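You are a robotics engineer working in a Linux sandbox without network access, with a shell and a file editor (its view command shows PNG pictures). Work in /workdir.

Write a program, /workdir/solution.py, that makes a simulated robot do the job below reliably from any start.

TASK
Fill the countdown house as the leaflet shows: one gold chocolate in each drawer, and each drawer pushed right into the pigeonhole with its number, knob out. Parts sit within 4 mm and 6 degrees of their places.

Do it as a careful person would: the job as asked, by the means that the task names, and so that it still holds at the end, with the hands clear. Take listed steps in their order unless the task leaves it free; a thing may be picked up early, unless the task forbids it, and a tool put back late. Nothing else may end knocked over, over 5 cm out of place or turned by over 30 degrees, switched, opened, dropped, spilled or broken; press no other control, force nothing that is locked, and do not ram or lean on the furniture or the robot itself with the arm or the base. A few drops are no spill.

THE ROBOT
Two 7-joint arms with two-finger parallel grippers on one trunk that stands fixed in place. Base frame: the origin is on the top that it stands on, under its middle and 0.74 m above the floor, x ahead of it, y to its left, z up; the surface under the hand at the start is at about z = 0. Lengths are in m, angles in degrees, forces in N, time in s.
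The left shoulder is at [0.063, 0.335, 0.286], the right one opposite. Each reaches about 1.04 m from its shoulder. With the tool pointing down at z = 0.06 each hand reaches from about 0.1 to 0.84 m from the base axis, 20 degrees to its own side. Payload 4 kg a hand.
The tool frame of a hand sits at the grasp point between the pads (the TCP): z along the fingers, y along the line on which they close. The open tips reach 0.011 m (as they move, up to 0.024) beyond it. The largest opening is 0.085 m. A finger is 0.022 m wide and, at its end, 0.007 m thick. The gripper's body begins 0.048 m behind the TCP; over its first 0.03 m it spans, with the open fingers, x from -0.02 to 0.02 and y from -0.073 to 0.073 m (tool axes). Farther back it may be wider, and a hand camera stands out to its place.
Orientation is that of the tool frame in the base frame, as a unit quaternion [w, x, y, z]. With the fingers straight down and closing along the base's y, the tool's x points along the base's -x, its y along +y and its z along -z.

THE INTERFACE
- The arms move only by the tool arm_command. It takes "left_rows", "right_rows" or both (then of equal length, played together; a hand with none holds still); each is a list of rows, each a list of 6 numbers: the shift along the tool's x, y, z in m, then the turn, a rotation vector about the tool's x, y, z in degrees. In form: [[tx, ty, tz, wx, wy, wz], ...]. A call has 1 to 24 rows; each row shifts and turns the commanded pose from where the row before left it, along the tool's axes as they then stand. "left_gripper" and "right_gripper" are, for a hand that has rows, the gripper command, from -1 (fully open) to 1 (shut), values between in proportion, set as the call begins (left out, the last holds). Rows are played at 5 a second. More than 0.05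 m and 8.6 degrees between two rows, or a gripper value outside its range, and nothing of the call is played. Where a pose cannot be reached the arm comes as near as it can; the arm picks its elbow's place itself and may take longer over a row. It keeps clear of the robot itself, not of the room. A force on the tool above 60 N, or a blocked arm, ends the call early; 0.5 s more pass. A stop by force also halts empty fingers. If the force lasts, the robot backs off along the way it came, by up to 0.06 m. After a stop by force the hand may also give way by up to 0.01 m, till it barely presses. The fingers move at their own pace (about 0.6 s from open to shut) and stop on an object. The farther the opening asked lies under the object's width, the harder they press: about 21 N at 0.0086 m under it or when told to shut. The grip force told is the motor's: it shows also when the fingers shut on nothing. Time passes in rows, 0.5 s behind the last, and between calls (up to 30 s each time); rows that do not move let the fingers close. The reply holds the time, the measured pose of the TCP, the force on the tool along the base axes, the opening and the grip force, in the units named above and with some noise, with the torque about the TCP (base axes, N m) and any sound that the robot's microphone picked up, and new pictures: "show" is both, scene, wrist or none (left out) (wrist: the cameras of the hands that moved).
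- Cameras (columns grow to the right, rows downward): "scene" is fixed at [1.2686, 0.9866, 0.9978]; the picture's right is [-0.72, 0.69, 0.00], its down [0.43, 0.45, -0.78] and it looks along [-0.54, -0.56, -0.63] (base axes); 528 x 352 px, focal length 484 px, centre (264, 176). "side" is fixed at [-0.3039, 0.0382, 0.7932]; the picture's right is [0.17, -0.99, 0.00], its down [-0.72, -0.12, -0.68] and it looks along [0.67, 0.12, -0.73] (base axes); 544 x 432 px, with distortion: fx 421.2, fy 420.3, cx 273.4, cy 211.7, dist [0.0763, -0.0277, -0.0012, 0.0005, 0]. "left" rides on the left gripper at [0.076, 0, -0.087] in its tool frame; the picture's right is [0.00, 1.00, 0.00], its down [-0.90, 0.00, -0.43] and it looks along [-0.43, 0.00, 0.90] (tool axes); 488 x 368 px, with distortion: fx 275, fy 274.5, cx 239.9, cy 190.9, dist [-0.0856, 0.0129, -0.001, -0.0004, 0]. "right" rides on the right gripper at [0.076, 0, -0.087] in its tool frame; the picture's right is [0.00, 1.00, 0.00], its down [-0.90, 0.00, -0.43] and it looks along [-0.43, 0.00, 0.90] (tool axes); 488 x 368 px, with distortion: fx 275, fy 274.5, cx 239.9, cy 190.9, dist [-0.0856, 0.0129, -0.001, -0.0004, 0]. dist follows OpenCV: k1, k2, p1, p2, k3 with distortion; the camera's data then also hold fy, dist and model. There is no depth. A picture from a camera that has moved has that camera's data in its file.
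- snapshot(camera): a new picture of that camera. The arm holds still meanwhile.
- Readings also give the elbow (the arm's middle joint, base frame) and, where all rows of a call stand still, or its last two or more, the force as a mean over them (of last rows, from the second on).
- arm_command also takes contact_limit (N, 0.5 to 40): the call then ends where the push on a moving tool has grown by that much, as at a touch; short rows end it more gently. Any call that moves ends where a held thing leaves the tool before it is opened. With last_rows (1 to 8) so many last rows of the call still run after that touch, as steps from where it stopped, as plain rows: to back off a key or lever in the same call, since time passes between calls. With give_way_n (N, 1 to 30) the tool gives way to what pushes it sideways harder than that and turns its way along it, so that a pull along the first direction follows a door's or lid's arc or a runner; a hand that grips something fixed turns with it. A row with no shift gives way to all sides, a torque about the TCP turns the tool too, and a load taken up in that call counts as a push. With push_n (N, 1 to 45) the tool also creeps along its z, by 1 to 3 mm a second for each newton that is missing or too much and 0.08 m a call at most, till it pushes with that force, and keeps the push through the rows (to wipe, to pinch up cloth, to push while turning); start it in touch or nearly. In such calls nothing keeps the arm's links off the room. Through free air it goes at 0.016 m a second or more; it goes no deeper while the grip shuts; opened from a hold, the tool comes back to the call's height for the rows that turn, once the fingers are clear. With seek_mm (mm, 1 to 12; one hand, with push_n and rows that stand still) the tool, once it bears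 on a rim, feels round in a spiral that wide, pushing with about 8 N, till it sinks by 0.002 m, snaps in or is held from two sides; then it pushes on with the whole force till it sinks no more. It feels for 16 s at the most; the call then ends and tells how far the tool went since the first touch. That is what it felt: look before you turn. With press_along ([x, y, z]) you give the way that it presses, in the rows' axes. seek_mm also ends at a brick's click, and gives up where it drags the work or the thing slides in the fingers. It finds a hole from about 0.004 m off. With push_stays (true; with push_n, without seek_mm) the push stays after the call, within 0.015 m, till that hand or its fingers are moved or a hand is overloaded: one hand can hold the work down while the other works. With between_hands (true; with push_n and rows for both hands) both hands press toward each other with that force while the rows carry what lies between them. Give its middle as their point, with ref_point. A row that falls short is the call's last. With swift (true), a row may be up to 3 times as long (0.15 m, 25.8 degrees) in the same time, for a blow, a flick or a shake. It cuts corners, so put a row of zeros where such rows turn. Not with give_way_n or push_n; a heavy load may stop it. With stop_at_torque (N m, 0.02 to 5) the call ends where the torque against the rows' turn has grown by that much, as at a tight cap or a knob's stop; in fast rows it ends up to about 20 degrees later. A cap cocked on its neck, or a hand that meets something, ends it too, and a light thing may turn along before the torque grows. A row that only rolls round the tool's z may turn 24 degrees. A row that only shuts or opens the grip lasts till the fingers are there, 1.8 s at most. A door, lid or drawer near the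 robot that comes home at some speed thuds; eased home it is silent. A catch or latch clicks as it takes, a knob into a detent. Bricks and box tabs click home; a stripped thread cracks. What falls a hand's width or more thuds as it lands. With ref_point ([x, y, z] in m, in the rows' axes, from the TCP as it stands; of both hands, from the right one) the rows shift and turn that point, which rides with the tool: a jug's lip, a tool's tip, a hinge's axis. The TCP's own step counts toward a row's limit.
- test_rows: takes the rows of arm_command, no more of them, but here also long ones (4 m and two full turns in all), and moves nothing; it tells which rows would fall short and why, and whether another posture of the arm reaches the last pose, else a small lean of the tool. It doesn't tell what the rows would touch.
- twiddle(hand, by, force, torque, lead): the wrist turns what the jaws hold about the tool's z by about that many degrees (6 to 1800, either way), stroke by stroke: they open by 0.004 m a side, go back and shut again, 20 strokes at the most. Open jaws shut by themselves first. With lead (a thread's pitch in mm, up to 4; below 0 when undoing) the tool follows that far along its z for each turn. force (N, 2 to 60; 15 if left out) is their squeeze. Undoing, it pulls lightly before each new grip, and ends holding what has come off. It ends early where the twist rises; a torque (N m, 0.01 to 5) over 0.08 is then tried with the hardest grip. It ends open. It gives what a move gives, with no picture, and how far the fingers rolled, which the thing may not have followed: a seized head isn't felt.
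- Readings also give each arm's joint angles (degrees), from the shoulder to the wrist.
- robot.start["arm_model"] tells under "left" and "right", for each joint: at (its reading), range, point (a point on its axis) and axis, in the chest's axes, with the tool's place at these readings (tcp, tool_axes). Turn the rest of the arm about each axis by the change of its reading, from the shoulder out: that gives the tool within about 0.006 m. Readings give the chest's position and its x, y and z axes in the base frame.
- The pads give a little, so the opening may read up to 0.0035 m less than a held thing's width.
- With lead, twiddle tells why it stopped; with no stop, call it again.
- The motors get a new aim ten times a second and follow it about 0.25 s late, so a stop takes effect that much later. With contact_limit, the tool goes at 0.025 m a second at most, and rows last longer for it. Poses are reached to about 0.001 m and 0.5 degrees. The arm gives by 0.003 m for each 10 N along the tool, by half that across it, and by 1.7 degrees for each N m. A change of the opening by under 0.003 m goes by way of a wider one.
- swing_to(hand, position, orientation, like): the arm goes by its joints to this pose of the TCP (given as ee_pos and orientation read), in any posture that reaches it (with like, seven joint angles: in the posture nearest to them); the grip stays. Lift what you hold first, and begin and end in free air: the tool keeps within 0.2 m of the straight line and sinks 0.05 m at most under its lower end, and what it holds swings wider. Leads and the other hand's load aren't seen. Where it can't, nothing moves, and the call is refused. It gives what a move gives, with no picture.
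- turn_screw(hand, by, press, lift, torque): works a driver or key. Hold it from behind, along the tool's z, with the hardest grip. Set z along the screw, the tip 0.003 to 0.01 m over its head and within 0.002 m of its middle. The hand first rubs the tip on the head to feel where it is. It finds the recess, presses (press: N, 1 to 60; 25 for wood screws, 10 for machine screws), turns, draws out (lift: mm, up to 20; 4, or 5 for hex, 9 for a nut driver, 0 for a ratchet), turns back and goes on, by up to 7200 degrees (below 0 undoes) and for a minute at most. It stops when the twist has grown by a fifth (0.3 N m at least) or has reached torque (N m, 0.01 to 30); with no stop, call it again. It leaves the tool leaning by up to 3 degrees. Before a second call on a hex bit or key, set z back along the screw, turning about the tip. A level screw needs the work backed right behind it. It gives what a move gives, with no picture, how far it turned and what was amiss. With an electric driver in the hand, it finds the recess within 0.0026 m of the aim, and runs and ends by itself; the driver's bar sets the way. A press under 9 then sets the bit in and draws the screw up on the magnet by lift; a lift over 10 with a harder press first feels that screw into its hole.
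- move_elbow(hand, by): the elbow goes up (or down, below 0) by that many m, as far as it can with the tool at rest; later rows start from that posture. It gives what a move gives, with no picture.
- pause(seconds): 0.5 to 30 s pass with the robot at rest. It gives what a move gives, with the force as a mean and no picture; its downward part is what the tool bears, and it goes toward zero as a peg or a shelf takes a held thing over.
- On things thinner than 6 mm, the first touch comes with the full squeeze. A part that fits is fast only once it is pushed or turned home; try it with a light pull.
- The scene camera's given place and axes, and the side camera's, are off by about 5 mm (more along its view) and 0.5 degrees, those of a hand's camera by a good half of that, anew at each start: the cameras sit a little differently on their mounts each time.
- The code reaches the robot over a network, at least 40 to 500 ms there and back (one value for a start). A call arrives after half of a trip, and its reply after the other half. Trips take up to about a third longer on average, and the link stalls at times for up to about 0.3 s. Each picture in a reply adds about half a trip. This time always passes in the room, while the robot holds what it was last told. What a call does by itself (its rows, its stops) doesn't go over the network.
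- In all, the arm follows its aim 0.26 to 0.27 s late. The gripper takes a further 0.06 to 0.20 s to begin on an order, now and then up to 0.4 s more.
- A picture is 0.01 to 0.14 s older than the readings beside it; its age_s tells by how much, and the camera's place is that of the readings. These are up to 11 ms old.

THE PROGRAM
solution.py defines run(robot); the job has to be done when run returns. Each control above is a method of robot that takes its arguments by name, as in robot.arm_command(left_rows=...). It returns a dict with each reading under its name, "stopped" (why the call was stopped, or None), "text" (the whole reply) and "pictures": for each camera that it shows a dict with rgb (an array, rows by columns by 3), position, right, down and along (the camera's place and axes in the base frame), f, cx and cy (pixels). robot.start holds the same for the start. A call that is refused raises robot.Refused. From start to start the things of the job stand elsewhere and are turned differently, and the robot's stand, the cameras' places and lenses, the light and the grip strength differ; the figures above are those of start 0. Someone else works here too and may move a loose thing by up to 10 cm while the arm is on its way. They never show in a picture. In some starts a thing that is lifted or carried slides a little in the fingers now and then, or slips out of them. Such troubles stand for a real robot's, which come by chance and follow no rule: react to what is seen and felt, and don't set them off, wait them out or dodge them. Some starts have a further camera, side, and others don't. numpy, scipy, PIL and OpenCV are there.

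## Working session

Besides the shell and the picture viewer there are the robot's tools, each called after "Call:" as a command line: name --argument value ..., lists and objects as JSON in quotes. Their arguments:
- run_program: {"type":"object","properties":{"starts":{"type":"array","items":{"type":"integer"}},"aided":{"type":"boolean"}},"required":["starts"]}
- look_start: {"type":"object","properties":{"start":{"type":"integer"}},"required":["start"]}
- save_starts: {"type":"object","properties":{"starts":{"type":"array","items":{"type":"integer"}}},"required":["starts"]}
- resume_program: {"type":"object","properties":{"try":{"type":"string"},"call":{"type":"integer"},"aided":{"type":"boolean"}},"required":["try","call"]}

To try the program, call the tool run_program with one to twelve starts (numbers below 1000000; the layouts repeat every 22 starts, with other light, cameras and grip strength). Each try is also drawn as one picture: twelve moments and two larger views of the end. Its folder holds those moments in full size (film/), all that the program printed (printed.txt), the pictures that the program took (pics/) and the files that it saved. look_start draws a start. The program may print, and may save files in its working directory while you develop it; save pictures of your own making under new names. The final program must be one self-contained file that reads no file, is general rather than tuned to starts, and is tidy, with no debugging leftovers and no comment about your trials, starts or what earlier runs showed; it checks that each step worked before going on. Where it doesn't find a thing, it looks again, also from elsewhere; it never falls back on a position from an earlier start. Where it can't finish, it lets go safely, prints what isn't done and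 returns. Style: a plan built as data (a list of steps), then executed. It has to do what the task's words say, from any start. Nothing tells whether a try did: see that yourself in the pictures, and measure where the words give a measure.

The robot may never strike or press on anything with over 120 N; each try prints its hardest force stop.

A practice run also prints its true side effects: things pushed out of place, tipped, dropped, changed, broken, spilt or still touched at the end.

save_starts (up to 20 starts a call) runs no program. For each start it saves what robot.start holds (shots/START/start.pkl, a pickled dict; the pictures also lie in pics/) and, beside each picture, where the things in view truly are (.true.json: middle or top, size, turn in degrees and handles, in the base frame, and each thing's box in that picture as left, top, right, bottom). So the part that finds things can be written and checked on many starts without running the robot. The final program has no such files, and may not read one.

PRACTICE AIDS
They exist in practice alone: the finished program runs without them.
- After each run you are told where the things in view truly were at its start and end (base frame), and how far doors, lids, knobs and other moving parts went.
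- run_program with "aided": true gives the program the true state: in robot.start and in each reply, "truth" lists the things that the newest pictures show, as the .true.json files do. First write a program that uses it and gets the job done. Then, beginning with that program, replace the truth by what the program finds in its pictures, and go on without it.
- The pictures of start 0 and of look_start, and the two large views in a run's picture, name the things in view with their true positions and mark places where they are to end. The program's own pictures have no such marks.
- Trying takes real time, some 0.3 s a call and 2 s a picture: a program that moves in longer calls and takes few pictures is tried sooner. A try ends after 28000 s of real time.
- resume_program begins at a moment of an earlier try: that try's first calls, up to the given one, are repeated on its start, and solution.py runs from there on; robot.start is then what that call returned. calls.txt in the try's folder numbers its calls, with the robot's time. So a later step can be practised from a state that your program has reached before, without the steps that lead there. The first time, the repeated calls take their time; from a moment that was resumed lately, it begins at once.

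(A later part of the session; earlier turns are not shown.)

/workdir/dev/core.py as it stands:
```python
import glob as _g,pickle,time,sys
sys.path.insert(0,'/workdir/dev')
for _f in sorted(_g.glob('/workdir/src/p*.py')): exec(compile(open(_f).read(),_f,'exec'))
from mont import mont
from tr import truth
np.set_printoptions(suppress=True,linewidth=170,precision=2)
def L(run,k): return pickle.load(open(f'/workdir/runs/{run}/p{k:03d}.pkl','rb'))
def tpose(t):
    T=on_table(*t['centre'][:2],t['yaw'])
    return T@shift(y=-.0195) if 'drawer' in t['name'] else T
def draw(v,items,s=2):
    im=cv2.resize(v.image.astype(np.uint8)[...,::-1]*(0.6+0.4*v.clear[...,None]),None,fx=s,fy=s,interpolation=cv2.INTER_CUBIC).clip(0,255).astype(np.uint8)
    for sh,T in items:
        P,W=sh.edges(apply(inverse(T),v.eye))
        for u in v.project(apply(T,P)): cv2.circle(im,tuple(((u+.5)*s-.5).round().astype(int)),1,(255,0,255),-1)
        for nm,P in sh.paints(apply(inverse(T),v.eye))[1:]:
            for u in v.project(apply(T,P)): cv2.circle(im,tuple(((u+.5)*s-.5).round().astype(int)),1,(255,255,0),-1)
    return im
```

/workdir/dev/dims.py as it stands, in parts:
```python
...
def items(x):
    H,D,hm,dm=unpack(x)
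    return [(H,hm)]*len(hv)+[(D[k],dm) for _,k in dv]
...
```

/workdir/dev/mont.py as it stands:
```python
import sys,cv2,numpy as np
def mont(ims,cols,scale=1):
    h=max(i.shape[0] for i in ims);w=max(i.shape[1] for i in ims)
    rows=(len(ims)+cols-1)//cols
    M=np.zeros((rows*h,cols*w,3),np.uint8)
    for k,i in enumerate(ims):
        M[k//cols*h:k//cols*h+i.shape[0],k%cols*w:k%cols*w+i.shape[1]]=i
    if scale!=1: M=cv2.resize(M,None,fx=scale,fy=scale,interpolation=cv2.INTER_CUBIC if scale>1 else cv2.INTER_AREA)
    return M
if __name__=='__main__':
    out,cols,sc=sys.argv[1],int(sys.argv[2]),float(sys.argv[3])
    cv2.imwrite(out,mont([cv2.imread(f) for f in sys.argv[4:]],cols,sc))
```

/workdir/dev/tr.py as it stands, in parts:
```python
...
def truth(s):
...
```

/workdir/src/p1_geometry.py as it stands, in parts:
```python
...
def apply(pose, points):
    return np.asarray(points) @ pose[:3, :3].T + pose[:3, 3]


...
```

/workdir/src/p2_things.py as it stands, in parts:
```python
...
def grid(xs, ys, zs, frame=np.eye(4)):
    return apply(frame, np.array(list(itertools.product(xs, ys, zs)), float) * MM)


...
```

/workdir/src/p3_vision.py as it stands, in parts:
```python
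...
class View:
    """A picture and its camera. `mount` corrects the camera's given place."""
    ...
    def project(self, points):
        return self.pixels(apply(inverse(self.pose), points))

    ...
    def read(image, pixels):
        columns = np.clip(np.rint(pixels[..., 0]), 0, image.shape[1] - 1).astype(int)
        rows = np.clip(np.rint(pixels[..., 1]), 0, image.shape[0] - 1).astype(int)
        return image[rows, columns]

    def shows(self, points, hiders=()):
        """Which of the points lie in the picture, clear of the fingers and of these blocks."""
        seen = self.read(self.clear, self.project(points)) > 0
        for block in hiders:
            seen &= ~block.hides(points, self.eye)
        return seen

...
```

View /workdir/dev/a.png

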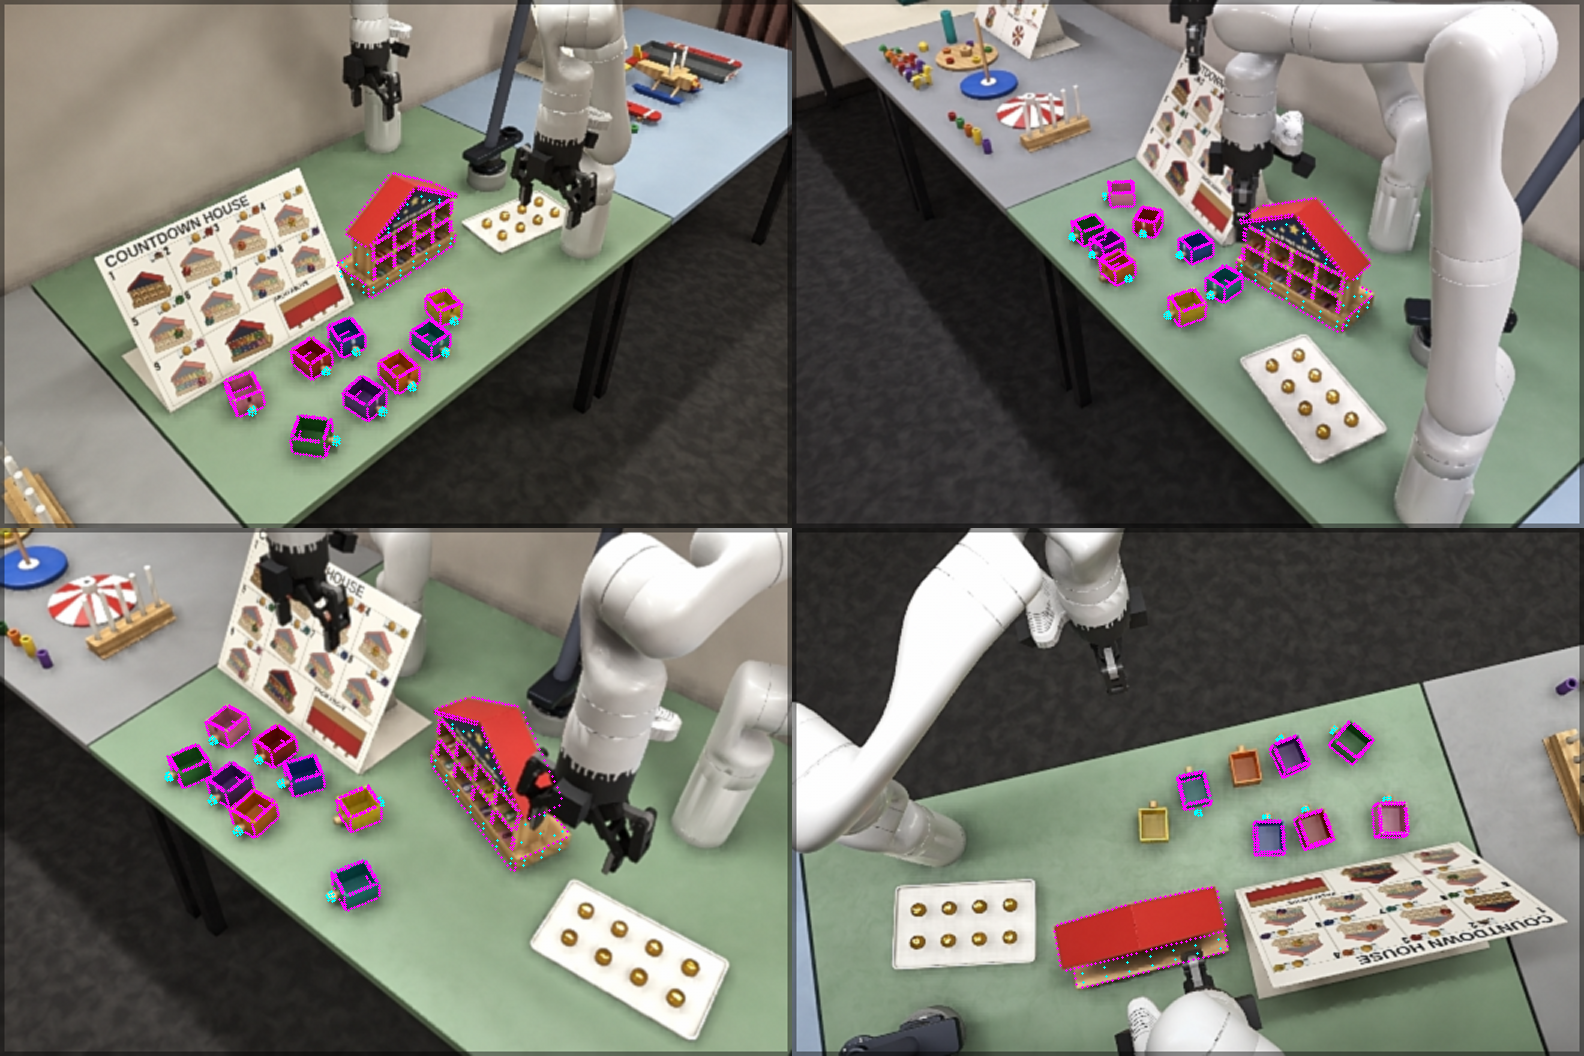

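```bash
cd /workdir && cat dev/tr.py dev/dims.py dev/dims2.py dev/core0.py dev/e2.py dev/e3.py; ls shots/0 shots/0/pics; cat shots/1/pics/*scene.true.json | head -c 2500
```

```text
import json,glob,pickle,numpy as np
def truth(s):
    T={};ch=[]
    for f in glob.glob(f'/workdir/shots/{s}/pics/*.true.json'):
        for t in json.load(open(f))['things']:
            if 'choc' in t['name']:
                if not any(np.allclose(t['centre'],c['centre']) for c in ch): ch.append(t)
            else: T[t['name']]=t
    T['choc']=ch
    return T
exec(open('/workdir/dev/core0.py').read())
from mont import mont
np.set_printoptions(suppress=True,linewidth=170,precision=2)
HD=dict(yf=-50,pitch=59,wall=5,z0=30,z1=77,z2=82,z3=129,z4=134,ys=-50,yp=-53,xp=134,yr=-53.5,zt=216,zb=210,sl=0.615,yg=-50,ly0=-47,ly1=-27,lw=10,yb=20,yback=10)
DD=dict(wf=25,hf=42,tf=3,wb=24,hb=39,ln=57,t=3,tb=3,zf=3,kr=7,kz=15,k0=6,k1=18)
def house(d):
    g=type('o',(),d);E=[];B=[]
    for i in range(5):
        x=(i-2)*g.pitch;B.append(Box((x-g.wall/2,x+g.wall/2),(g.yf,10),(g.z0,g.z3)))
        for sx in(-1,1):
            for a,b in((g.z0+3,g.z1-1),(g.z2+3,g.z3-1)): E.append(((x+sx*g.wall/2,g.yf,a),(x+sx*g.wall/2,g.yf,b)))
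    for i in range(4):
        x=(i-1.5)*g.pitch
        for y,z in((g.ys,g.z1),(g.ys,g.z2),(g.yf,g.z3),(g.yg,g.z4)): E.append(((x-25,y,z),(x+25,y,z)))
        for z in(g.z0,g.z2): E+=chain((x-g.lw,g.ly0,z),(x+g.lw,g.ly0,z),(x+g.lw,g.ly1,z),(x-g.lw,g.ly1,z),(x-g.lw,g.ly0,z))
    B+=[Box((-120,120),(g.ys,10),(g.z1,g.z2)),Box((-120,120),(g.yf,10),(g.z3,g.z4)),Box((-g.xp,g.xp),(g.yp,53),(0,g.z0))]
    E+=mirrored([((0,g.yp,0),(g.xp,g.yp,0)),((0,g.yp,g.z0),(g.xp,g.yp,g.z0)),((g.xp,g.yp,0),(g.xp,g.yp,g.z0)),((g.xp,g.yp,g.z0),(g.xp,-20,g.z0)),
       ((2,g.yr,g.zt-2*g.sl),(130,g.yr,g.zt-130*g.sl)),((2,g.yr,g.zb-2*g.sl),(130,g.yr,g.zb-130*g.sl)),((2,g.yb,g.zt-2*g.sl),(130,g.yb,g.zt-130*g.sl))])
    for sx in(-1,1): B.append(Box((0,sx*156),(g.yr,g.yb),(-5,0),shift(z=g.zt*MM)@turn(y=sx*np.degrees(np.arctan(g.sl)))))
    B.append(Box((-40,40),(g.yf,10),(134,185)))
    return B,E
def drawer(d):
    g=type('o',(),d)
    B=[Box((-g.wf,g.wf),(0,g.tf),(0,g.hf)),Box((-g.wb,g.wb),(g.ln-g.tb,g.ln),(0,g.hb)),Box((-g.wb,g.wb),(0,g.ln),(0,g.zf)),Box((-g.kr+1,g.kr-1),(-g.k1,0),(g.kz-g.kr+1,g.kz+g.kr-1))]+[Box((s*g.wb,s*(g.wb-g.t)),(0,g.ln),(0,g.hb)) for s in(-1,1)]
    wi=g.wb-g.t;li=g.ln-g.tb
    E=[((-g.wf,0,g.hf),(g.wf,0,g.hf)),((-wi,g.tf,g.hf),(wi,g.tf,g.hf)),((-g.wf,0,0),(g.wf,0,0)),((-g.wb,g.ln,g.hb),(g.wb,g.ln,g.hb)),((-wi,li,g.hb),(wi,li,g.hb)),((-wi,li,g.zf),(wi,li,g.zf))]
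    E+=mirrored([((g.wf,0,0),(g.wf,0,g.hf)),((g.wb,g.tf+2,g.hb),(g.wb,g.ln,g.hb)),((wi,g.tf+2,g.hb),(wi,li,g.hb)),((g.wb,g.ln,0),(g.wb,g.ln,g.hb)),((g.wb,g.tf,0),(g.wb,g.ln,0)),((wi,g.tf,g.zf),(wi,li,g.zf))])
    return B,E
def pts(E):
    E=np.array(E,float)*MM;t=np.linspace(0.1,0.9,9)[None,:,None]
    return (E[:,:1]*(1-t)+E[:,1:]*t).reshape(-1,3),np.repeat(unit(E[:,1]-E[:,0]),9,0)
hv=[L('003_start1',k) for k in(0,3,4,7,8,9,10)]
dv=[(L('003_start1',k),0) for k in(11,12,13,14,15)]+[(L('003_start1',k),1) for k in(11,12,13,14)]
nh,nd=len(HD),len(DD)
x0=np.r_[np.zeros(8),[0,0,0,0],[0,0,0],[0,0,0],list(HD.values()),list(DD.values())]
def unpack(x):
    H=on_table(.224,-.126,128)@nudge([x[8],x[9],x[11],0,0,x[10]])
    D=[on_table(*p)@shift(y=-.0195)@nudge([a[0],a[1],x[11],0,0,a[2]]) for p,a in(((.454,-.072,137),x[12:15]),((.483,-.17,134),x[15:18]))]
    return H,D,house(dict(zip(HD,x[18:18+nh]))),drawer(dict(zip(DD,x[18+nh:])))
def items(x):
    H,D,hm,dm=unpack(x)
    return [(H,hm)]*len(hv)+[(D[k],dm) for _,k in dv]
pics=hv+[p for p,_ in dv];x=x0.copy()
for reach in(4,3,2,2,1.5,1.5,1.5):
    V=[View(p,x[:6]) for p in pics];M=[]
    for v in V: v.c=v.c+x[6:8]
    for v,(T,(B,E)) in zip(V,items(x)):
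        P,W=pts(E);eye=apply(inverse(T),v.pose[:3,3]);vis=~np.any([b.hides(P,eye) for b in B],0)
        ok,m,n,b=v.match(apply(T,P),W@T[:3,:3].T,reach);ok&=vis;M.append((ok,m[ok],n[ok],np.minimum(b[ok],25)/25))
    xc=x[6:8].copy()
    def res(y):
        out=[];C={}
        for v,(T,(B,E)),(ok,m,n,w) in zip(V,items(y),M):
            if id(E) not in C: C[id(E)]=pts(E)[0]
            out.append(((v.project(apply(T,C[id(E)][ok]),v.given@nudge(y[:6]))+y[6:8]-xc-m)*n).sum(1)*w)
        pr=(y-x0)*0.05;pr[8:10]*=40;pr[12:14]*=20;pr[15:17]*=20;pr[6:8]*=100
        return np.concatenate(out+[pr])
    r=least_squares(res,x,loss='cauchy',f_scale=0.4,max_nfev=8,diff_step=None);x=r.x
    print(reach,np.sqrt(np.mean(r.fun**2)),len(r.fun))
print('mount',x[:6],'c',x[6:8],'house',x[8:12],'dr',x[12:18]);print({k:round(float(v),2) for k,v in zip(list(HD)+list(DD),x[18:])})
ims=[]
for k in(1,4,6,9,10,8):
    v=V[k];T,(B,E)=items(x)[k];P,W=pts(E);im=cv2.resize(v.rgb[...,::-1],None,fx=2.2,fy=2.2,interpolation=cv2.INTER_CUBIC)
    for u in v.project(apply(T,P))[M[k][0]]: cv2.circle(im,tuple(((u+.5)*2.2-.5).round().astype(int)),1,(255,0,255),-1)
    ims.append(im[:540,130:930] if k<7 else im[150:690,130:930])
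cv2.imwrite('/workdir/dev/a.png',mont(ims,2))
exec(open('/workdir/dev/core0.py').read())
from mont import mont
np.set_printoptions(suppress=True,linewidth=170,precision=3)
st=pickle.load(open('../shots/0/start.pkl','rb'));v=View(st['pictures']['scene'])
uv=np.array([[192,515],[598,337],[342,823],[708,607],[245,712]])/3-.33
def c(x):
    T=on_table(*x[:3]);F=T@turn(x=-x[5])
    return np.r_[apply(F,[[-x[3]/2,0,x[4]],[x[3]/2,0,x[4]],[-x[3]/2,0,0],[x[3]/2,0,0]]),apply(T,[[-x[3]/2,x[6],0]])]
r=least_squares(lambda x:(v.project(c(x))-uv).ravel(),[.75,.12,180,.45,.3,20,.15]);print('leaflet',r.x,r.fun)
# pole, from two of its axis points
def ray(v,u): return v.pose[:3,:3]@np.r_[(np.array(u)-v.c)/v.f,1]
for u in([328,95],[349,2]):
    d=ray(v,u);print('pole',v.pose[:3,3]-d*v.pose[1,3]/d[1])
import rect
ims=[]
C=np.array([0.246,0.1855,0]);ux=unit(np.array([.316-.222,.136-.268,0]));uy=np.cross(UP,ux)
for k,z in((18,0.008),(19,0.008)):
    p=L('003_start1',k);ims.append(rect.rect(p,C+UP*z,ux,uy,(-.14,.14),(-.09,.09),0.00035))
p=L('003_start1',10);ims.append(cv2.resize(p['rgb'][250:330,400:488,::-1],None,fx=6,fy=6,interpolation=cv2.INTER_CUBIC))
p=L('003_start1',19);ims.append(cv2.resize(p['rgb'][150:280,190:420,::-1],None,fx=3.4,fy=3.4,interpolation=cv2.INTER_CUBIC))
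cv2.imwrite('a.png',mont(ims,2))
exec(open('/workdir/src/p1_geometry.py').read())
import pickle
class View:
    def __init__(s,pic,mount=np.zeros(6)):
        s.given=np.eye(4);s.given[:3,:3]=Rotation.from_matrix(np.array([pic['right'],pic['down'],pic['along']]).T).as_matrix();s.given[:3,3]=pic['position']
        s.pose=s.given@nudge(mount);s.rgb=pic['rgb'];s.f=np.array([pic['f'],pic.get('fy',pic['f'])]);s.c=np.array([pic['cx'],pic['cy']]);s.dist=np.array(pic.get('dist',np.zeros(5)))
        s.im=cv2.GaussianBlur(s.rgb.astype(np.float32),(0,0),0.6)
    def project(s,P,pose=None):
        q=apply(inverse(s.pose if pose is None else pose),P);x,y=q[...,0]/q[...,2],q[...,1]/q[...,2]
        k1,k2,p1,p2,k3=s.dist;r=x*x+y*y;g=1+r*(k1+r*(k2+r*k3))
        return np.stack([x*g+2*p1*x*y+p2*(r+2*x*x),y*g+p1*(r+2*y*y)+2*p2*x*y],-1)*s.f+s.c
    def match(s,P,W,reach):
        uv=s.project(P);t=unit(s.project(P+W*1e-3)-uv);n=t[:,::-1]*[1,-1]
        o=np.arange(-reach-1,reach+1.01,0.25);prof=0
        for a in(-1.5,0,1.5):
            g=(uv[:,None]+n[:,None]*o[None,:,None]+t[:,None]*a).astype(np.float32)
            prof=prof+cv2.remap(s.im,g[...,0],g[...,1],cv2.INTER_CUBIC,borderMode=cv2.BORDER_REPLICATE)/3
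        g=np.linalg.norm(prof[:,4:]-prof[:,:-4],axis=-1);o=o[2:-2]
        pk=(g[:,1:-1]>=g[:,:-2])&(g[:,1:-1]>g[:,2:])
        sc=pk*g[:,1:-1]*np.exp(-0.5*(o[1:-1]/reach*1.5)**2);k=sc.argmax(1)+1;i=np.arange(len(k))
        a,b,c=g[i,k-1],g[i,k],g[i,k+1];d=o[k]+0.25*0.5*(a-c)/np.minimum(a-2*b+c,-1e-6)
        ok=(sc.max(1)>0)&(b>6)&(np.abs(d)<=reach)&(uv>3).all(1)&(uv[:,0]<484)&(uv[:,1]<225)
        return ok,uv+n*d[:,None],n,b
def L(run,k): return pickle.load(open(f'/workdir/runs/{run}/p{k:03d}.pkl','rb'))
def seeds(r,h,p,R):
    best=None
    sh=r.kin[h].pt[1];w=p-R[:,2]*0.31-sh
    for q7 in(-120,0,120):
        q=r.kin[h].ik(p,R,[-np.degrees(np.arctan2(w[1],w[0])),30,0,80,0,70,q7])
        if q is not None:
            c=abs(q[2])+abs(q[4])*0.3+max(0,abs(q[6])-150)
            if best is None or c<best[0]:best=(c,q)
    return None if best is None else best[1]
def run(robot):
    r=Rob(robot)
    def go(h,p,R):
        p=np.array(p,float)
        q=seeds(r,h,p,R);print('ik',q)
        if q is None: return
        try: r.swing(h,p,R,q)
        except robot.Refused as e: print(e)
    # leaflet
    Lc=np.array([0.42,-0.47,0.14])
    for d in (-0.09,0.07):
        R=tool(45,-30);t=Lc+np.array([0.707,-0.707,0])*d
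        go('right',t-R@ALONG*0.27-R@CAM,R);r.snap('right')
    # hand pictures
    go('right',[0.45,-0.3,0.42],tool(0,20))
    P=np.array([0.45,0.05,0.27])
    go('left',P,tool(0,0))
    R=tool(75,90+25.5);go('right',P+[0,0,0.1]-R@ALONG*0.30-R@CAM,R);r.snap('right')
    r.move('left',P,tool(-15,0));r.snap('right')
    r.move('left',P,tool(-105,0));r.snap('right')
    r.move('left',P,tool(75,0));r.move('left',P,tool(75,0));r.snap('right')
    R=tool(75,90+25.5);r.move('right',P+[0,0,0.02]-R@ALONG*0.2-R@CAM,R)
    for g in (-1,-0.4,0.45,0.7):
        r.grip('left',g,3);r.snap('right')
    r.move('left',P,tool(-15,0));r.snap('right')
    r.move('right',r.pose('right')[0]+[0,-0.1,0.05])
    go('right',[0.32,-0.36,0.45],tool(0,0))
    # grip the yellow drawer by the knob
    h='left';z=np.array([0,0,1.])
    D=np.array([0.454,-0.072,0]);yaw=137;n=rot([0,0,yaw])@np.array([0,-1,0])
    R=tool(yaw+90,55)
    tip=D+n*(0.0195+0.007)+z*0.014;p=tip-R[:,2]*0.023
    r.grip(h,0.2)
    go(h,p+z*0.2,R)
    r.move(h,p-R[:,2]*0.04);r.snap(h)
    r.move(h,p,step=0.01)
    for k in range(3):
        r.last=robot.pause(seconds=0.5);r.rep(h,p,R)
    r.move(h,p);r.snap(h);r.snap('scene');r.snap('side')
    r.grip(h,1);r.rep(h,p,R);r.snap(h);print(r.last['text'])
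    r.move(h,p+z*0.01,step=0.005);r.snap(h);print([t for t in r.snapr['truth'] if 'yellow' in t['name']])
    H=np.array([0.224,-0.126,0]);yaw=128;n=rot([0,0,yaw])@np.array([0,-1,0]);u=rot([0,0,yaw])@np.array([1,0,0])
    R=tool(yaw+90,55)
    home=H+n*(0.048+0.007)+u*0.0295+z*(0.014+0.082)-R[:,2]*0.023
    r.move(h,home+n*0.075+z*0.003,R,step=0.02);r.snap(h);print([t for t in r.snapr['truth'] if 'yellow' in t['name']])
    r.move(h,home+n*0.06+z*0.003,R,step=0.02);r.snap(h)
    r.move(h,home+n*0.01+z*0.002,R,step=0.005,contact_limit=3);r.snap(h);print(r.last['text'])
    r.move(h,home-n*0.008+z*0.001,R,step=0.001,contact_limit=2.5);r.snap(h);print(r.last['text'],r.snapr['truth'])
    r.snap('scene');r.snap('side')
    r.grip(h,0.4);r.move(h,home+n*0.075,R,step=0.02);r.snap(h);print(r.snapr['truth'])
def seeds(r,h,p,R):
    best=None
    sh=r.kin[h].pt[1];w=p-R[:,2]*0.31-sh
    for q7 in(-120,0,120):
        q=r.kin[h].ik(p,R,[-np.degrees(np.arctan2(w[1],w[0])),30,0,80,0,70,q7])
        if q is not None:
            c=abs(q[2])+abs(q[4])*0.3+max(0,abs(q[6])-150)
            if best is None or c<best[0]:best=(c,q)
    return None if best is None else best[1]
def run(robot):
    r=Rob(robot)
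    def go(h,p,R):
        p=np.array(p,float)
        q=seeds(r,h,p,R)
        if q is None: print('no ik');return
        try: r.swing(h,p,R,q)
        except robot.Refused as e: print(e)
    P=np.array([0.52,0.06,0.2])
    go('left',P+[0,0.1,0.1],tool(-90,90));r.move('left',P)
    R=tool(90,25.5);go('right',P+[0,0.09,0]-R@ALONG*0.3-R@CAM,R);r.snap('right')
    r.move('left',P,tool(-90,90,90));r.snap('right')
    r.grip('left',0.4,3);r.snap('right');r.grip('left',-1,3)
    r.move('left',P,tool(-90,90,0));r.move('left',P,tool(-90,90,-90));r.snap('right')
    r.move('left',P,tool(-90,90,0))
    r.move('right',P+[0,-0.0,0]-R@ALONG*0.2-R@CAM,R)
    for g in (-1,-0.4,0.42,0.7):
        r.grip('left',g,3);r.snap('right')
    r.move('left',P,tool(-90,90,90));r.snap('right')
    r.move('right',[0.45,-0.25,0.4]);r.snap('scene');r.snap('side')
    # how poses are reached
    h='left'
    r.move(h,[0.5,0.2,0.25],tool(-90,30));r.last=robot.pause(seconds=1);p0,R0=r.pose(h);c=np.zeros(3)
    for d in [(0,0,0),(1,0,0),(1,0,0),(-1,0,0),(0,0,1),(0,0,-1),(0,.5,0),(0,.5,0),(0,-1,0),(20,0,0),(0,0,0),(-20,0,0),(0,0,0),(0,30,0),(0,0,0),(0,-30,0),(0,0,0),(0,0,30),(0,0,0),(0,0,-30),(0,0,0)]:
        r.last=robot.arm_command(left_rows=[[*(np.array(d)/1000),0,0,0]]);c+=d
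        p,R=r.pose(h);print(d,(R0.T@(p-p0)*1000-c).round(1),Rot.from_matrix(R0.T@R).as_rotvec(degrees=True).round(2),r.last['time_s'])
    # leaflet
    Lc=np.array([0.25,-0.42,0.14])
    for d in (-0.09,0.09):
        R=tool(0,-25);t=Lc+np.array([0,1,0])*d
        go('right',t-R@ALONG*0.3-R@CAM,R);r.snap('right')
shots/0:
pics
start.pkl

shots/0/pics:
000_left.json
000_left.png
000_left.true.json
000_right.json
000_right.png
000_right.true.json
000_scene.json
000_scene.png
000_scene.true.json
000_side.json
000_side.png
000_side.true.json
{"time_s": 0.0, "things": [{"name": "countdown house", "centre": [0.224, -0.126, 0.109], "size": [0.268, 0.107, 0.218], "yaw": 128.0, "tilt": 0, "foot_top_z": [0.0, 0.218], "box": [216, 100, 299, 179]}, {"name": "red little drawer", "centre": [0.569, -0.312, 0.021], "size": [0.05, 0.075, 0.042], "yaw": 138.0, "tilt": 0, "foot_top_z": [0.0, 0.042], "box": [178, 216, 205, 244]}, {"name": "gold chocolate", "centre": [0.316, 0.136, 0.015], "size": [0.024, 0.024, 0.021], "yaw": 125.0, "tilt": 0, "foot_top_z": [0.004, 0.025], "box": [334, 165, 341, 173]}, {"name": "orange little drawer", "centre": [0.616, -0.12, 0.021], "size": [0.05, 0.075, 0.042], "yaw": 132.0, "tilt": 0, "foot_top_z": [0.0, 0.042], "box": [245, 228, 271, 257]}, {"name": "gold chocolate", "centre": [0.285, 0.18, 0.015], "size": [0.024, 0.024, 0.021], "yaw": 165.0, "tilt": 0, "foot_top_z": [0.004, 0.025], "box": [346, 159, 353, 167]}, {"name": "yellow little drawer", "centre": [0.454, -0.072, 0.021], "size": [0.05, 0.075, 0.042], "yaw": 137.0, "tilt": 0, "foot_top_z": [0.0, 0.042], "box": [261, 187, 286, 212]}, {"name": "gold chocolate", "centre": [0.253, 0.224, 0.015], "size": [0.024, 0.024, 0.021], "yaw": -155.0, "tilt": 0, "foot_top_z": [0.004, 0.025], "box": [358, 152, 365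, 160]}, {"name": "green little drawer", "centre": [0.778, -0.282, 0.021], "size": [0.05, 0.075, 0.042], "yaw": 131.0, "tilt": 0, "foot_top_z": [0.0, 0.042], "box": [182, 278, 211, 311]}, {"name": "gold chocolate", "centre": [0.222, 0.268, 0.015], "size": [0.024, 0.024, 0.021], "yaw": -115.0, "tilt": 0, "foot_top_z": [0.004, 0.025], "box": [369, 146, 377, 153]}, {"name": "teal little drawer", "centre": [0.483, -0.17, 0.021], "size": [0.05, 0.075, 0.042], "yaw": 134.0, "tilt": 0, "foot_top_z": [0.0, 0.042], "box": [229, 194, 254, 220]}, {"name": "gold chocolate", "centre": [0.27, 0.103, 0.015], "size": [0.024, 0.024, 0.021], "yaw": -75.0, "tilt": 0, "foot_top_z": [0.004, 0.025], "box": [323, 156, 330, 164]}, {"name": "blue little drawer", "centre": [0.534, -0.241, 0.021], "size": [0.05, 0.075, 0.042], "yaw": 127.0, "tilt": 0, "foot_top_z": [0.0, 0.042], "box": [205, 206, 230, 234]}, {"name": "gold chocolate", "centre": [0.239, 0.147, 0.015], "size": [0.024, 0.024, 0.021], "yaw": -35.0, "tilt": 0, "foot_top_z": [0.004, 0.025], "box": [335, 149, 342, 157]}, {"name": "purple little drawer", "centre": [0.684, -0.18, 0.021], "size": [0.05, 0.075, 0.042], "yaw": 127.0, "tilt": 0, "foot_top_z": [0.0, 0.042], "box": [223, 248, 250,
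```

```bash
cd /workdir/dev && cat > t2.py <<'E'
exec(open('/workdir/dev/core.py').read())
for s in list(range(26))+[44,45]:
    T=truth(s);st=pickle.load(open(f'/workdir/shots/{s}/start.pkl','rb'));out=f'{s:2d}'
    for c,p in st['pictures'].items():
        v=View(p,opening=0.085 if c in HANDS else None)
        ring=np.vstack([np.array(t['centre'])+grid((-19,19),(-19,19),(-11,)) for t in T['choc']])
        tab=np.vstack([apply(tpose(T[k+' little drawer']),grid((-45,45),(-40,90),(0,))) for k in COLOURS]+[apply(tpose(T['countdown house']),grid((-100,-50,0,50,100),(-100,-130,-160),(0,)))])
        o=[]
        for P in(ring,tab):
            P=P[v.shows(P)]
            o.append('%3.0f %.2f %.2f'%tuple(np.median(v.read(v.hsv,v.project(P)),0)) if len(P)>12 else '-            ')
        out+=f' |{c[:2]} '+' / '.join(o)
    print(out)
E
python3 t2.py; python3 - <<'E'
import sys;sys.path.insert(0,'/workdir/dev')
from tr import truth
import numpy as np
for s in range(22):
    T=truth(s);h=T['countdown house'];c=np.array([t['centre'] for t in T['choc']])
    D=np.array([t['centre'][:2]+[t['yaw']] for n,t in T.items() if 'drawer' in n])
    print(s,h['centre'][:2],h['yaw'],'choc',c[:,:2].mean(0).round(2),'dr x',D[:,0].min(),D[:,0].max(),'y',D[:,1].min(),D[:,1].max(),'yaw',(D[:,2]%360).min(),(D[:,2]%360).max())
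E
```

```text
 0 |sc  43 0.08 0.97 /  98 0.20 0.70 |ri -             /   8 0.60 0.78 |le -             /  96 0.19 0.69 |si 164 0.00 1.00 /  94 0.18 0.82
 1 |sc  47 0.06 0.85 / 116 0.16 0.74 |ri -             / 115 0.15 0.64 |le -             / 124 0.15 0.77 |si  36 0.08 1.00 /  97 0.18 0.72
 2 |sc 134 0.07 0.88 / 125 0.19 0.66 |ri -             /  96 0.18 0.71 |le -             /  92 0.20 0.69 |si  35 0.11 0.90 /  87 0.21 0.63
 3 |sc  40 0.07 0.89 / 110 0.17 0.71 |ri -             / 119 0.15 0.66 |le  39 0.06 0.93 / 104 0.16 0.73 |si  33 0.06 0.97 / 107 0.16 0.74
 4 |sc  40 0.14 0.72 /  91 0.21 0.63 |ri -             / 103 0.20 0.63 |le  60 0.04 1.00 /  84 0.22 0.71 |si  31 0.15 0.91 /  78 0.22 0.60
 5 |sc  37 0.13 0.83 /  87 0.23 0.60 |ri -             /  85 0.22 0.74 |le  37 0.11 0.84 /  87 0.21 0.62 |si  35 0.12 1.00 /  83 0.21 0.72
 6 |sc  59 0.01 1.00 /  84 0.19 0.86 |ri -             /  82 0.18 0.84 |le -             /  87 0.18 0.83 |si  50 0.07 1.00 /  86 0.20 0.83
 7 |sc 152 0.03 0.84 / 135 0.18 0.72 |ri -             / 137 0.16 0.77 |le  54 0.03 0.94 / 118 0.15 0.78 |si  63 0.04 0.95 / 116 0.16 0.79
 8 |sc  21 0.04 0.92 / 121 0.14 0.67 |ri -             / 138 0.15 0.62 |le 205 0.05 0.85 / 149 0.18 0.63 |si  16 0.06 0.91 / 112 0.13 0.65
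 9 |sc  45 0.06 0.97 /  97 0.19 0.69 |ri -             /  87 0.22 0.55 |le -             /  94 0.19 0.70 |si  38 0.10 0.96 /  91 0.22 0.66
10 |sc  70 0.04 0.92 / 112 0.18 0.64 |ri  44 0.09 1.00 /  90 0.20 0.70 |le -             / 120 0.15 0.57 |si  36 0.07 0.95 / 101 0.19 0.65
11 |sc  28 0.05 0.89 / 104 0.17 0.58 |ri -             / 100 0.15 0.59 |le 145 0.02 0.94 / -             |si  26 0.08 0.97 /  95 0.18 0.64
12 |sc  35 0.06 0.90 / 110 0.16 0.70 |ri -             / 100 0.16 0.68 |le  53 0.03 1.00 / 112 0.15 0.80 |si  38 0.04 0.96 / 111 0.16 0.73
13 |sc  52 0.03 1.00 / 101 0.19 0.69 |ri -             /  89 0.17 0.60 |le  35 0.07 0.87 /  94 0.20 0.55 |si  31 0.09 0.92 /  92 0.20 0.59
14 |sc  42 0.07 0.98 /  99 0.18 0.70 |ri -             / 104 0.17 0.58 |le -             /  96 0.18 0.67 |si  29 0.14 0.96 /  83 0.22 0.63
15 |sc  34 0.15 0.93 /  75 0.25 0.63 |ri  41 0.04 0.89 /  83 0.18 0.65 |le  73 0.04 0.95 /  82 0.20 0.73 |si  55 0.09 1.00 /  71 0.24 0.75
16 |sc  88 0.02 0.93 / 113 0.16 0.71 |ri -             /   5 0.55 0.90 |le -             / 111 0.15 0.76 |si 124 0.00 1.00 / 107 0.15 0.76
17 |sc  32 0.16 0.91 /  78 0.22 0.65 |ri -             /  95 0.18 0.70 |le -             /  95 0.19 0.70 |si  35 0.08 0.85 /  90 0.19 0.60
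18 |sc  50 0.00 1.00 /  90 0.19 0.81 |ri -             /  80 0.19 0.99 |le -             /  90 0.18 0.86 |si  55 0.00 1.00 /  74 0.23 0.89
19 |sc  38 0.13 0.90 /  86 0.22 0.74 |ri  60 0.00 1.00 /  94 0.20 0.86 |le  41 0.10 0.66 /  87 0.21 0.54 |si  40 0.11 0.98 /  85 0.20 0.79
20 |sc  66 0.08 0.88 /  95 0.19 0.74 |ri 156 0.04 0.98 / 105 0.18 0.80 |le  28 0.02 1.00 /  77 0.19 0.81 |si 194 0.00 1.00 / 100 0.17 0.89
21 |sc  39 0.09 1.00 /  81 0.20 0.71 |ri -             /  87 0.18 0.75 |le -             /  82 0.19 0.63 |si  50 0.03 0.75 / 105 0.17 0.54
22 |sc  38 0.07 0.91 /  97 0.18 0.72 |ri -             /   4 0.55 0.85 |le -             /  97 0.17 0.80 |si 291 0.01 1.00 / 116 0.13 0.68
23 |sc  34 0.11 0.92 /  90 0.20 0.70 |ri -             /  81 0.19 0.65 |le -             / 107 0.17 0.66 |si  34 0.08 0.96 /  96 0.18 0.73
24 |sc  36 0.11 0.94 /  92 0.19 0.67 |ri -             / 100 0.18 0.69 |le -             /  99 0.18 0.72 |si  60 0.04 0.95 / 108 0.17 0.69
25 |sc  46 0.08 1.00 /  90 0.20 0.70 |ri  54 0.03 0.93 / 101 0.17 0.70 |le -             / 101 0.19 0.72 |si  59 0.04 1.00 /  87 0.20 0.76
44 |sc  40 0.04 0.94 / 107 0.15 0.69 |ri -             / 100 0.16 0.86 |le -             /  74 0.17 0.94 |si  58 0.02 1.00 / 114 0.16 0.77
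45 |sc  30 0.16 0.97 /  78 0.22 0.71 |ri -             /  86 0.19 0.62 |le  33 0.07 0.89 /  98 0.17 0.71 |si  37 0.10 0.87 /  96 0.19 0.69
0 [0.389, 0.072] -180.0 choc [0.09 0.18] dr x 0.448 0.869 y 0.182 0.341 yaw 166.0 215.0
1 [0.224, -0.126] 128.0 choc [0.26 0.18] dr x 0.454 0.778 y -0.393 -0.072 yaw 114.0 138.0
2 [0.249, -0.138] 126.0 choc [0.26 0.18] dr x 0.401 0.735 y -0.47 -0.011 yaw 97.0 161.0
3 [0.247, -0.14] 149.0 choc [0.28 0.1 ] dr x 0.421 0.724 y -0.421 0.001 yaw 113.0 150.0
4 [0.268, -0.162] 147.0 choc [0.34 0.1 ] dr x 0.415 0.758 y -0.438 -0.029 yaw 125.0 161.0
5 [0.222, -0.132] 153.0 choc [0.31 0.13] dr x 0.436 0.751 y -0.421 -0.007 yaw 112.0 161.0
6 [0.242, -0.154] 140.0 choc [0.22 0.18] dr x 0.434 0.745 y -0.47 -0.035 yaw 107.0 176.0
7 [0.258, -0.152] 121.0 choc [0.24 0.18] dr x 0.43 0.732 y -0.403 -0.029 yaw 113.0 154.0
8 [0.25, -0.147] 144.0 choc [0.24 0.13] dr x 0.412 0.728 y -0.411 -0.04 yaw 103.0 169.0
9 [0.227, -0.138] 138.0 choc [0.28 0.1 ] dr x 0.399 0.74 y -0.412 -0.041 yaw 125.0 149.0
10 [0.211, -0.152] 157.0 choc [0.3  0.09] dr x 0.438 0.76 y -0.435 -0.103 yaw 110.0 166.0
11 [0.235, -0.214] 109.0 choc [ 0.43 -0.03] dr x 0.369 0.549 y -0.625 -0.333 yaw 74.0 125.0
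12 [0.228, -0.125] 149.0 choc [0.28 0.15] dr x 0.443 0.751 y -0.364 -0.028 yaw 107.0 150.0
13 [0.244, 0.042] 69.0 choc [0.36 0.34] dr x 0.414 0.545 y -0.436 -0.022 yaw 63.0 96.0
14 [0.251, -0.123] 124.0 choc [0.22 0.17] dr x 0.469 0.742 y -0.37 -0.042 yaw 133.0 169.0
15 [0.212, -0.129] 152.0 choc [0.26 0.1 ] dr x 0.459 0.717 y -0.409 -0.005 yaw 109.0 150.0
16 [0.363, 0.083] -173.0 choc [0.06 0.18] dr x 0.446 0.848 y 0.127 0.354 yaw 161.0 205.0
17 [0.265, -0.183] 139.0 choc [0.23 0.14] dr x 0.4 0.736 y -0.447 -0.006 yaw 103.0 157.0
18 [0.268, -0.166] 133.0 choc [0.27 0.08] dr x 0.423 0.768 y -0.385 -0.043 yaw 93.0 133.0
19 [0.229, -0.112] 121.0 choc [0.25 0.19] dr x 0.406 0.749 y -0.396 -0.076 yaw 114.0 146.0
20 [0.254, -0.126] 148.0 choc [0.29 0.12] dr x 0.436 0.773 y -0.379 -0.054 yaw 120.0 166.0
21 [0.229, -0.151] 142.0 choc [0.27 0.16] dr x 0.454 0.77 y -0.425 -0.035 yaw 123.0 161.0
```

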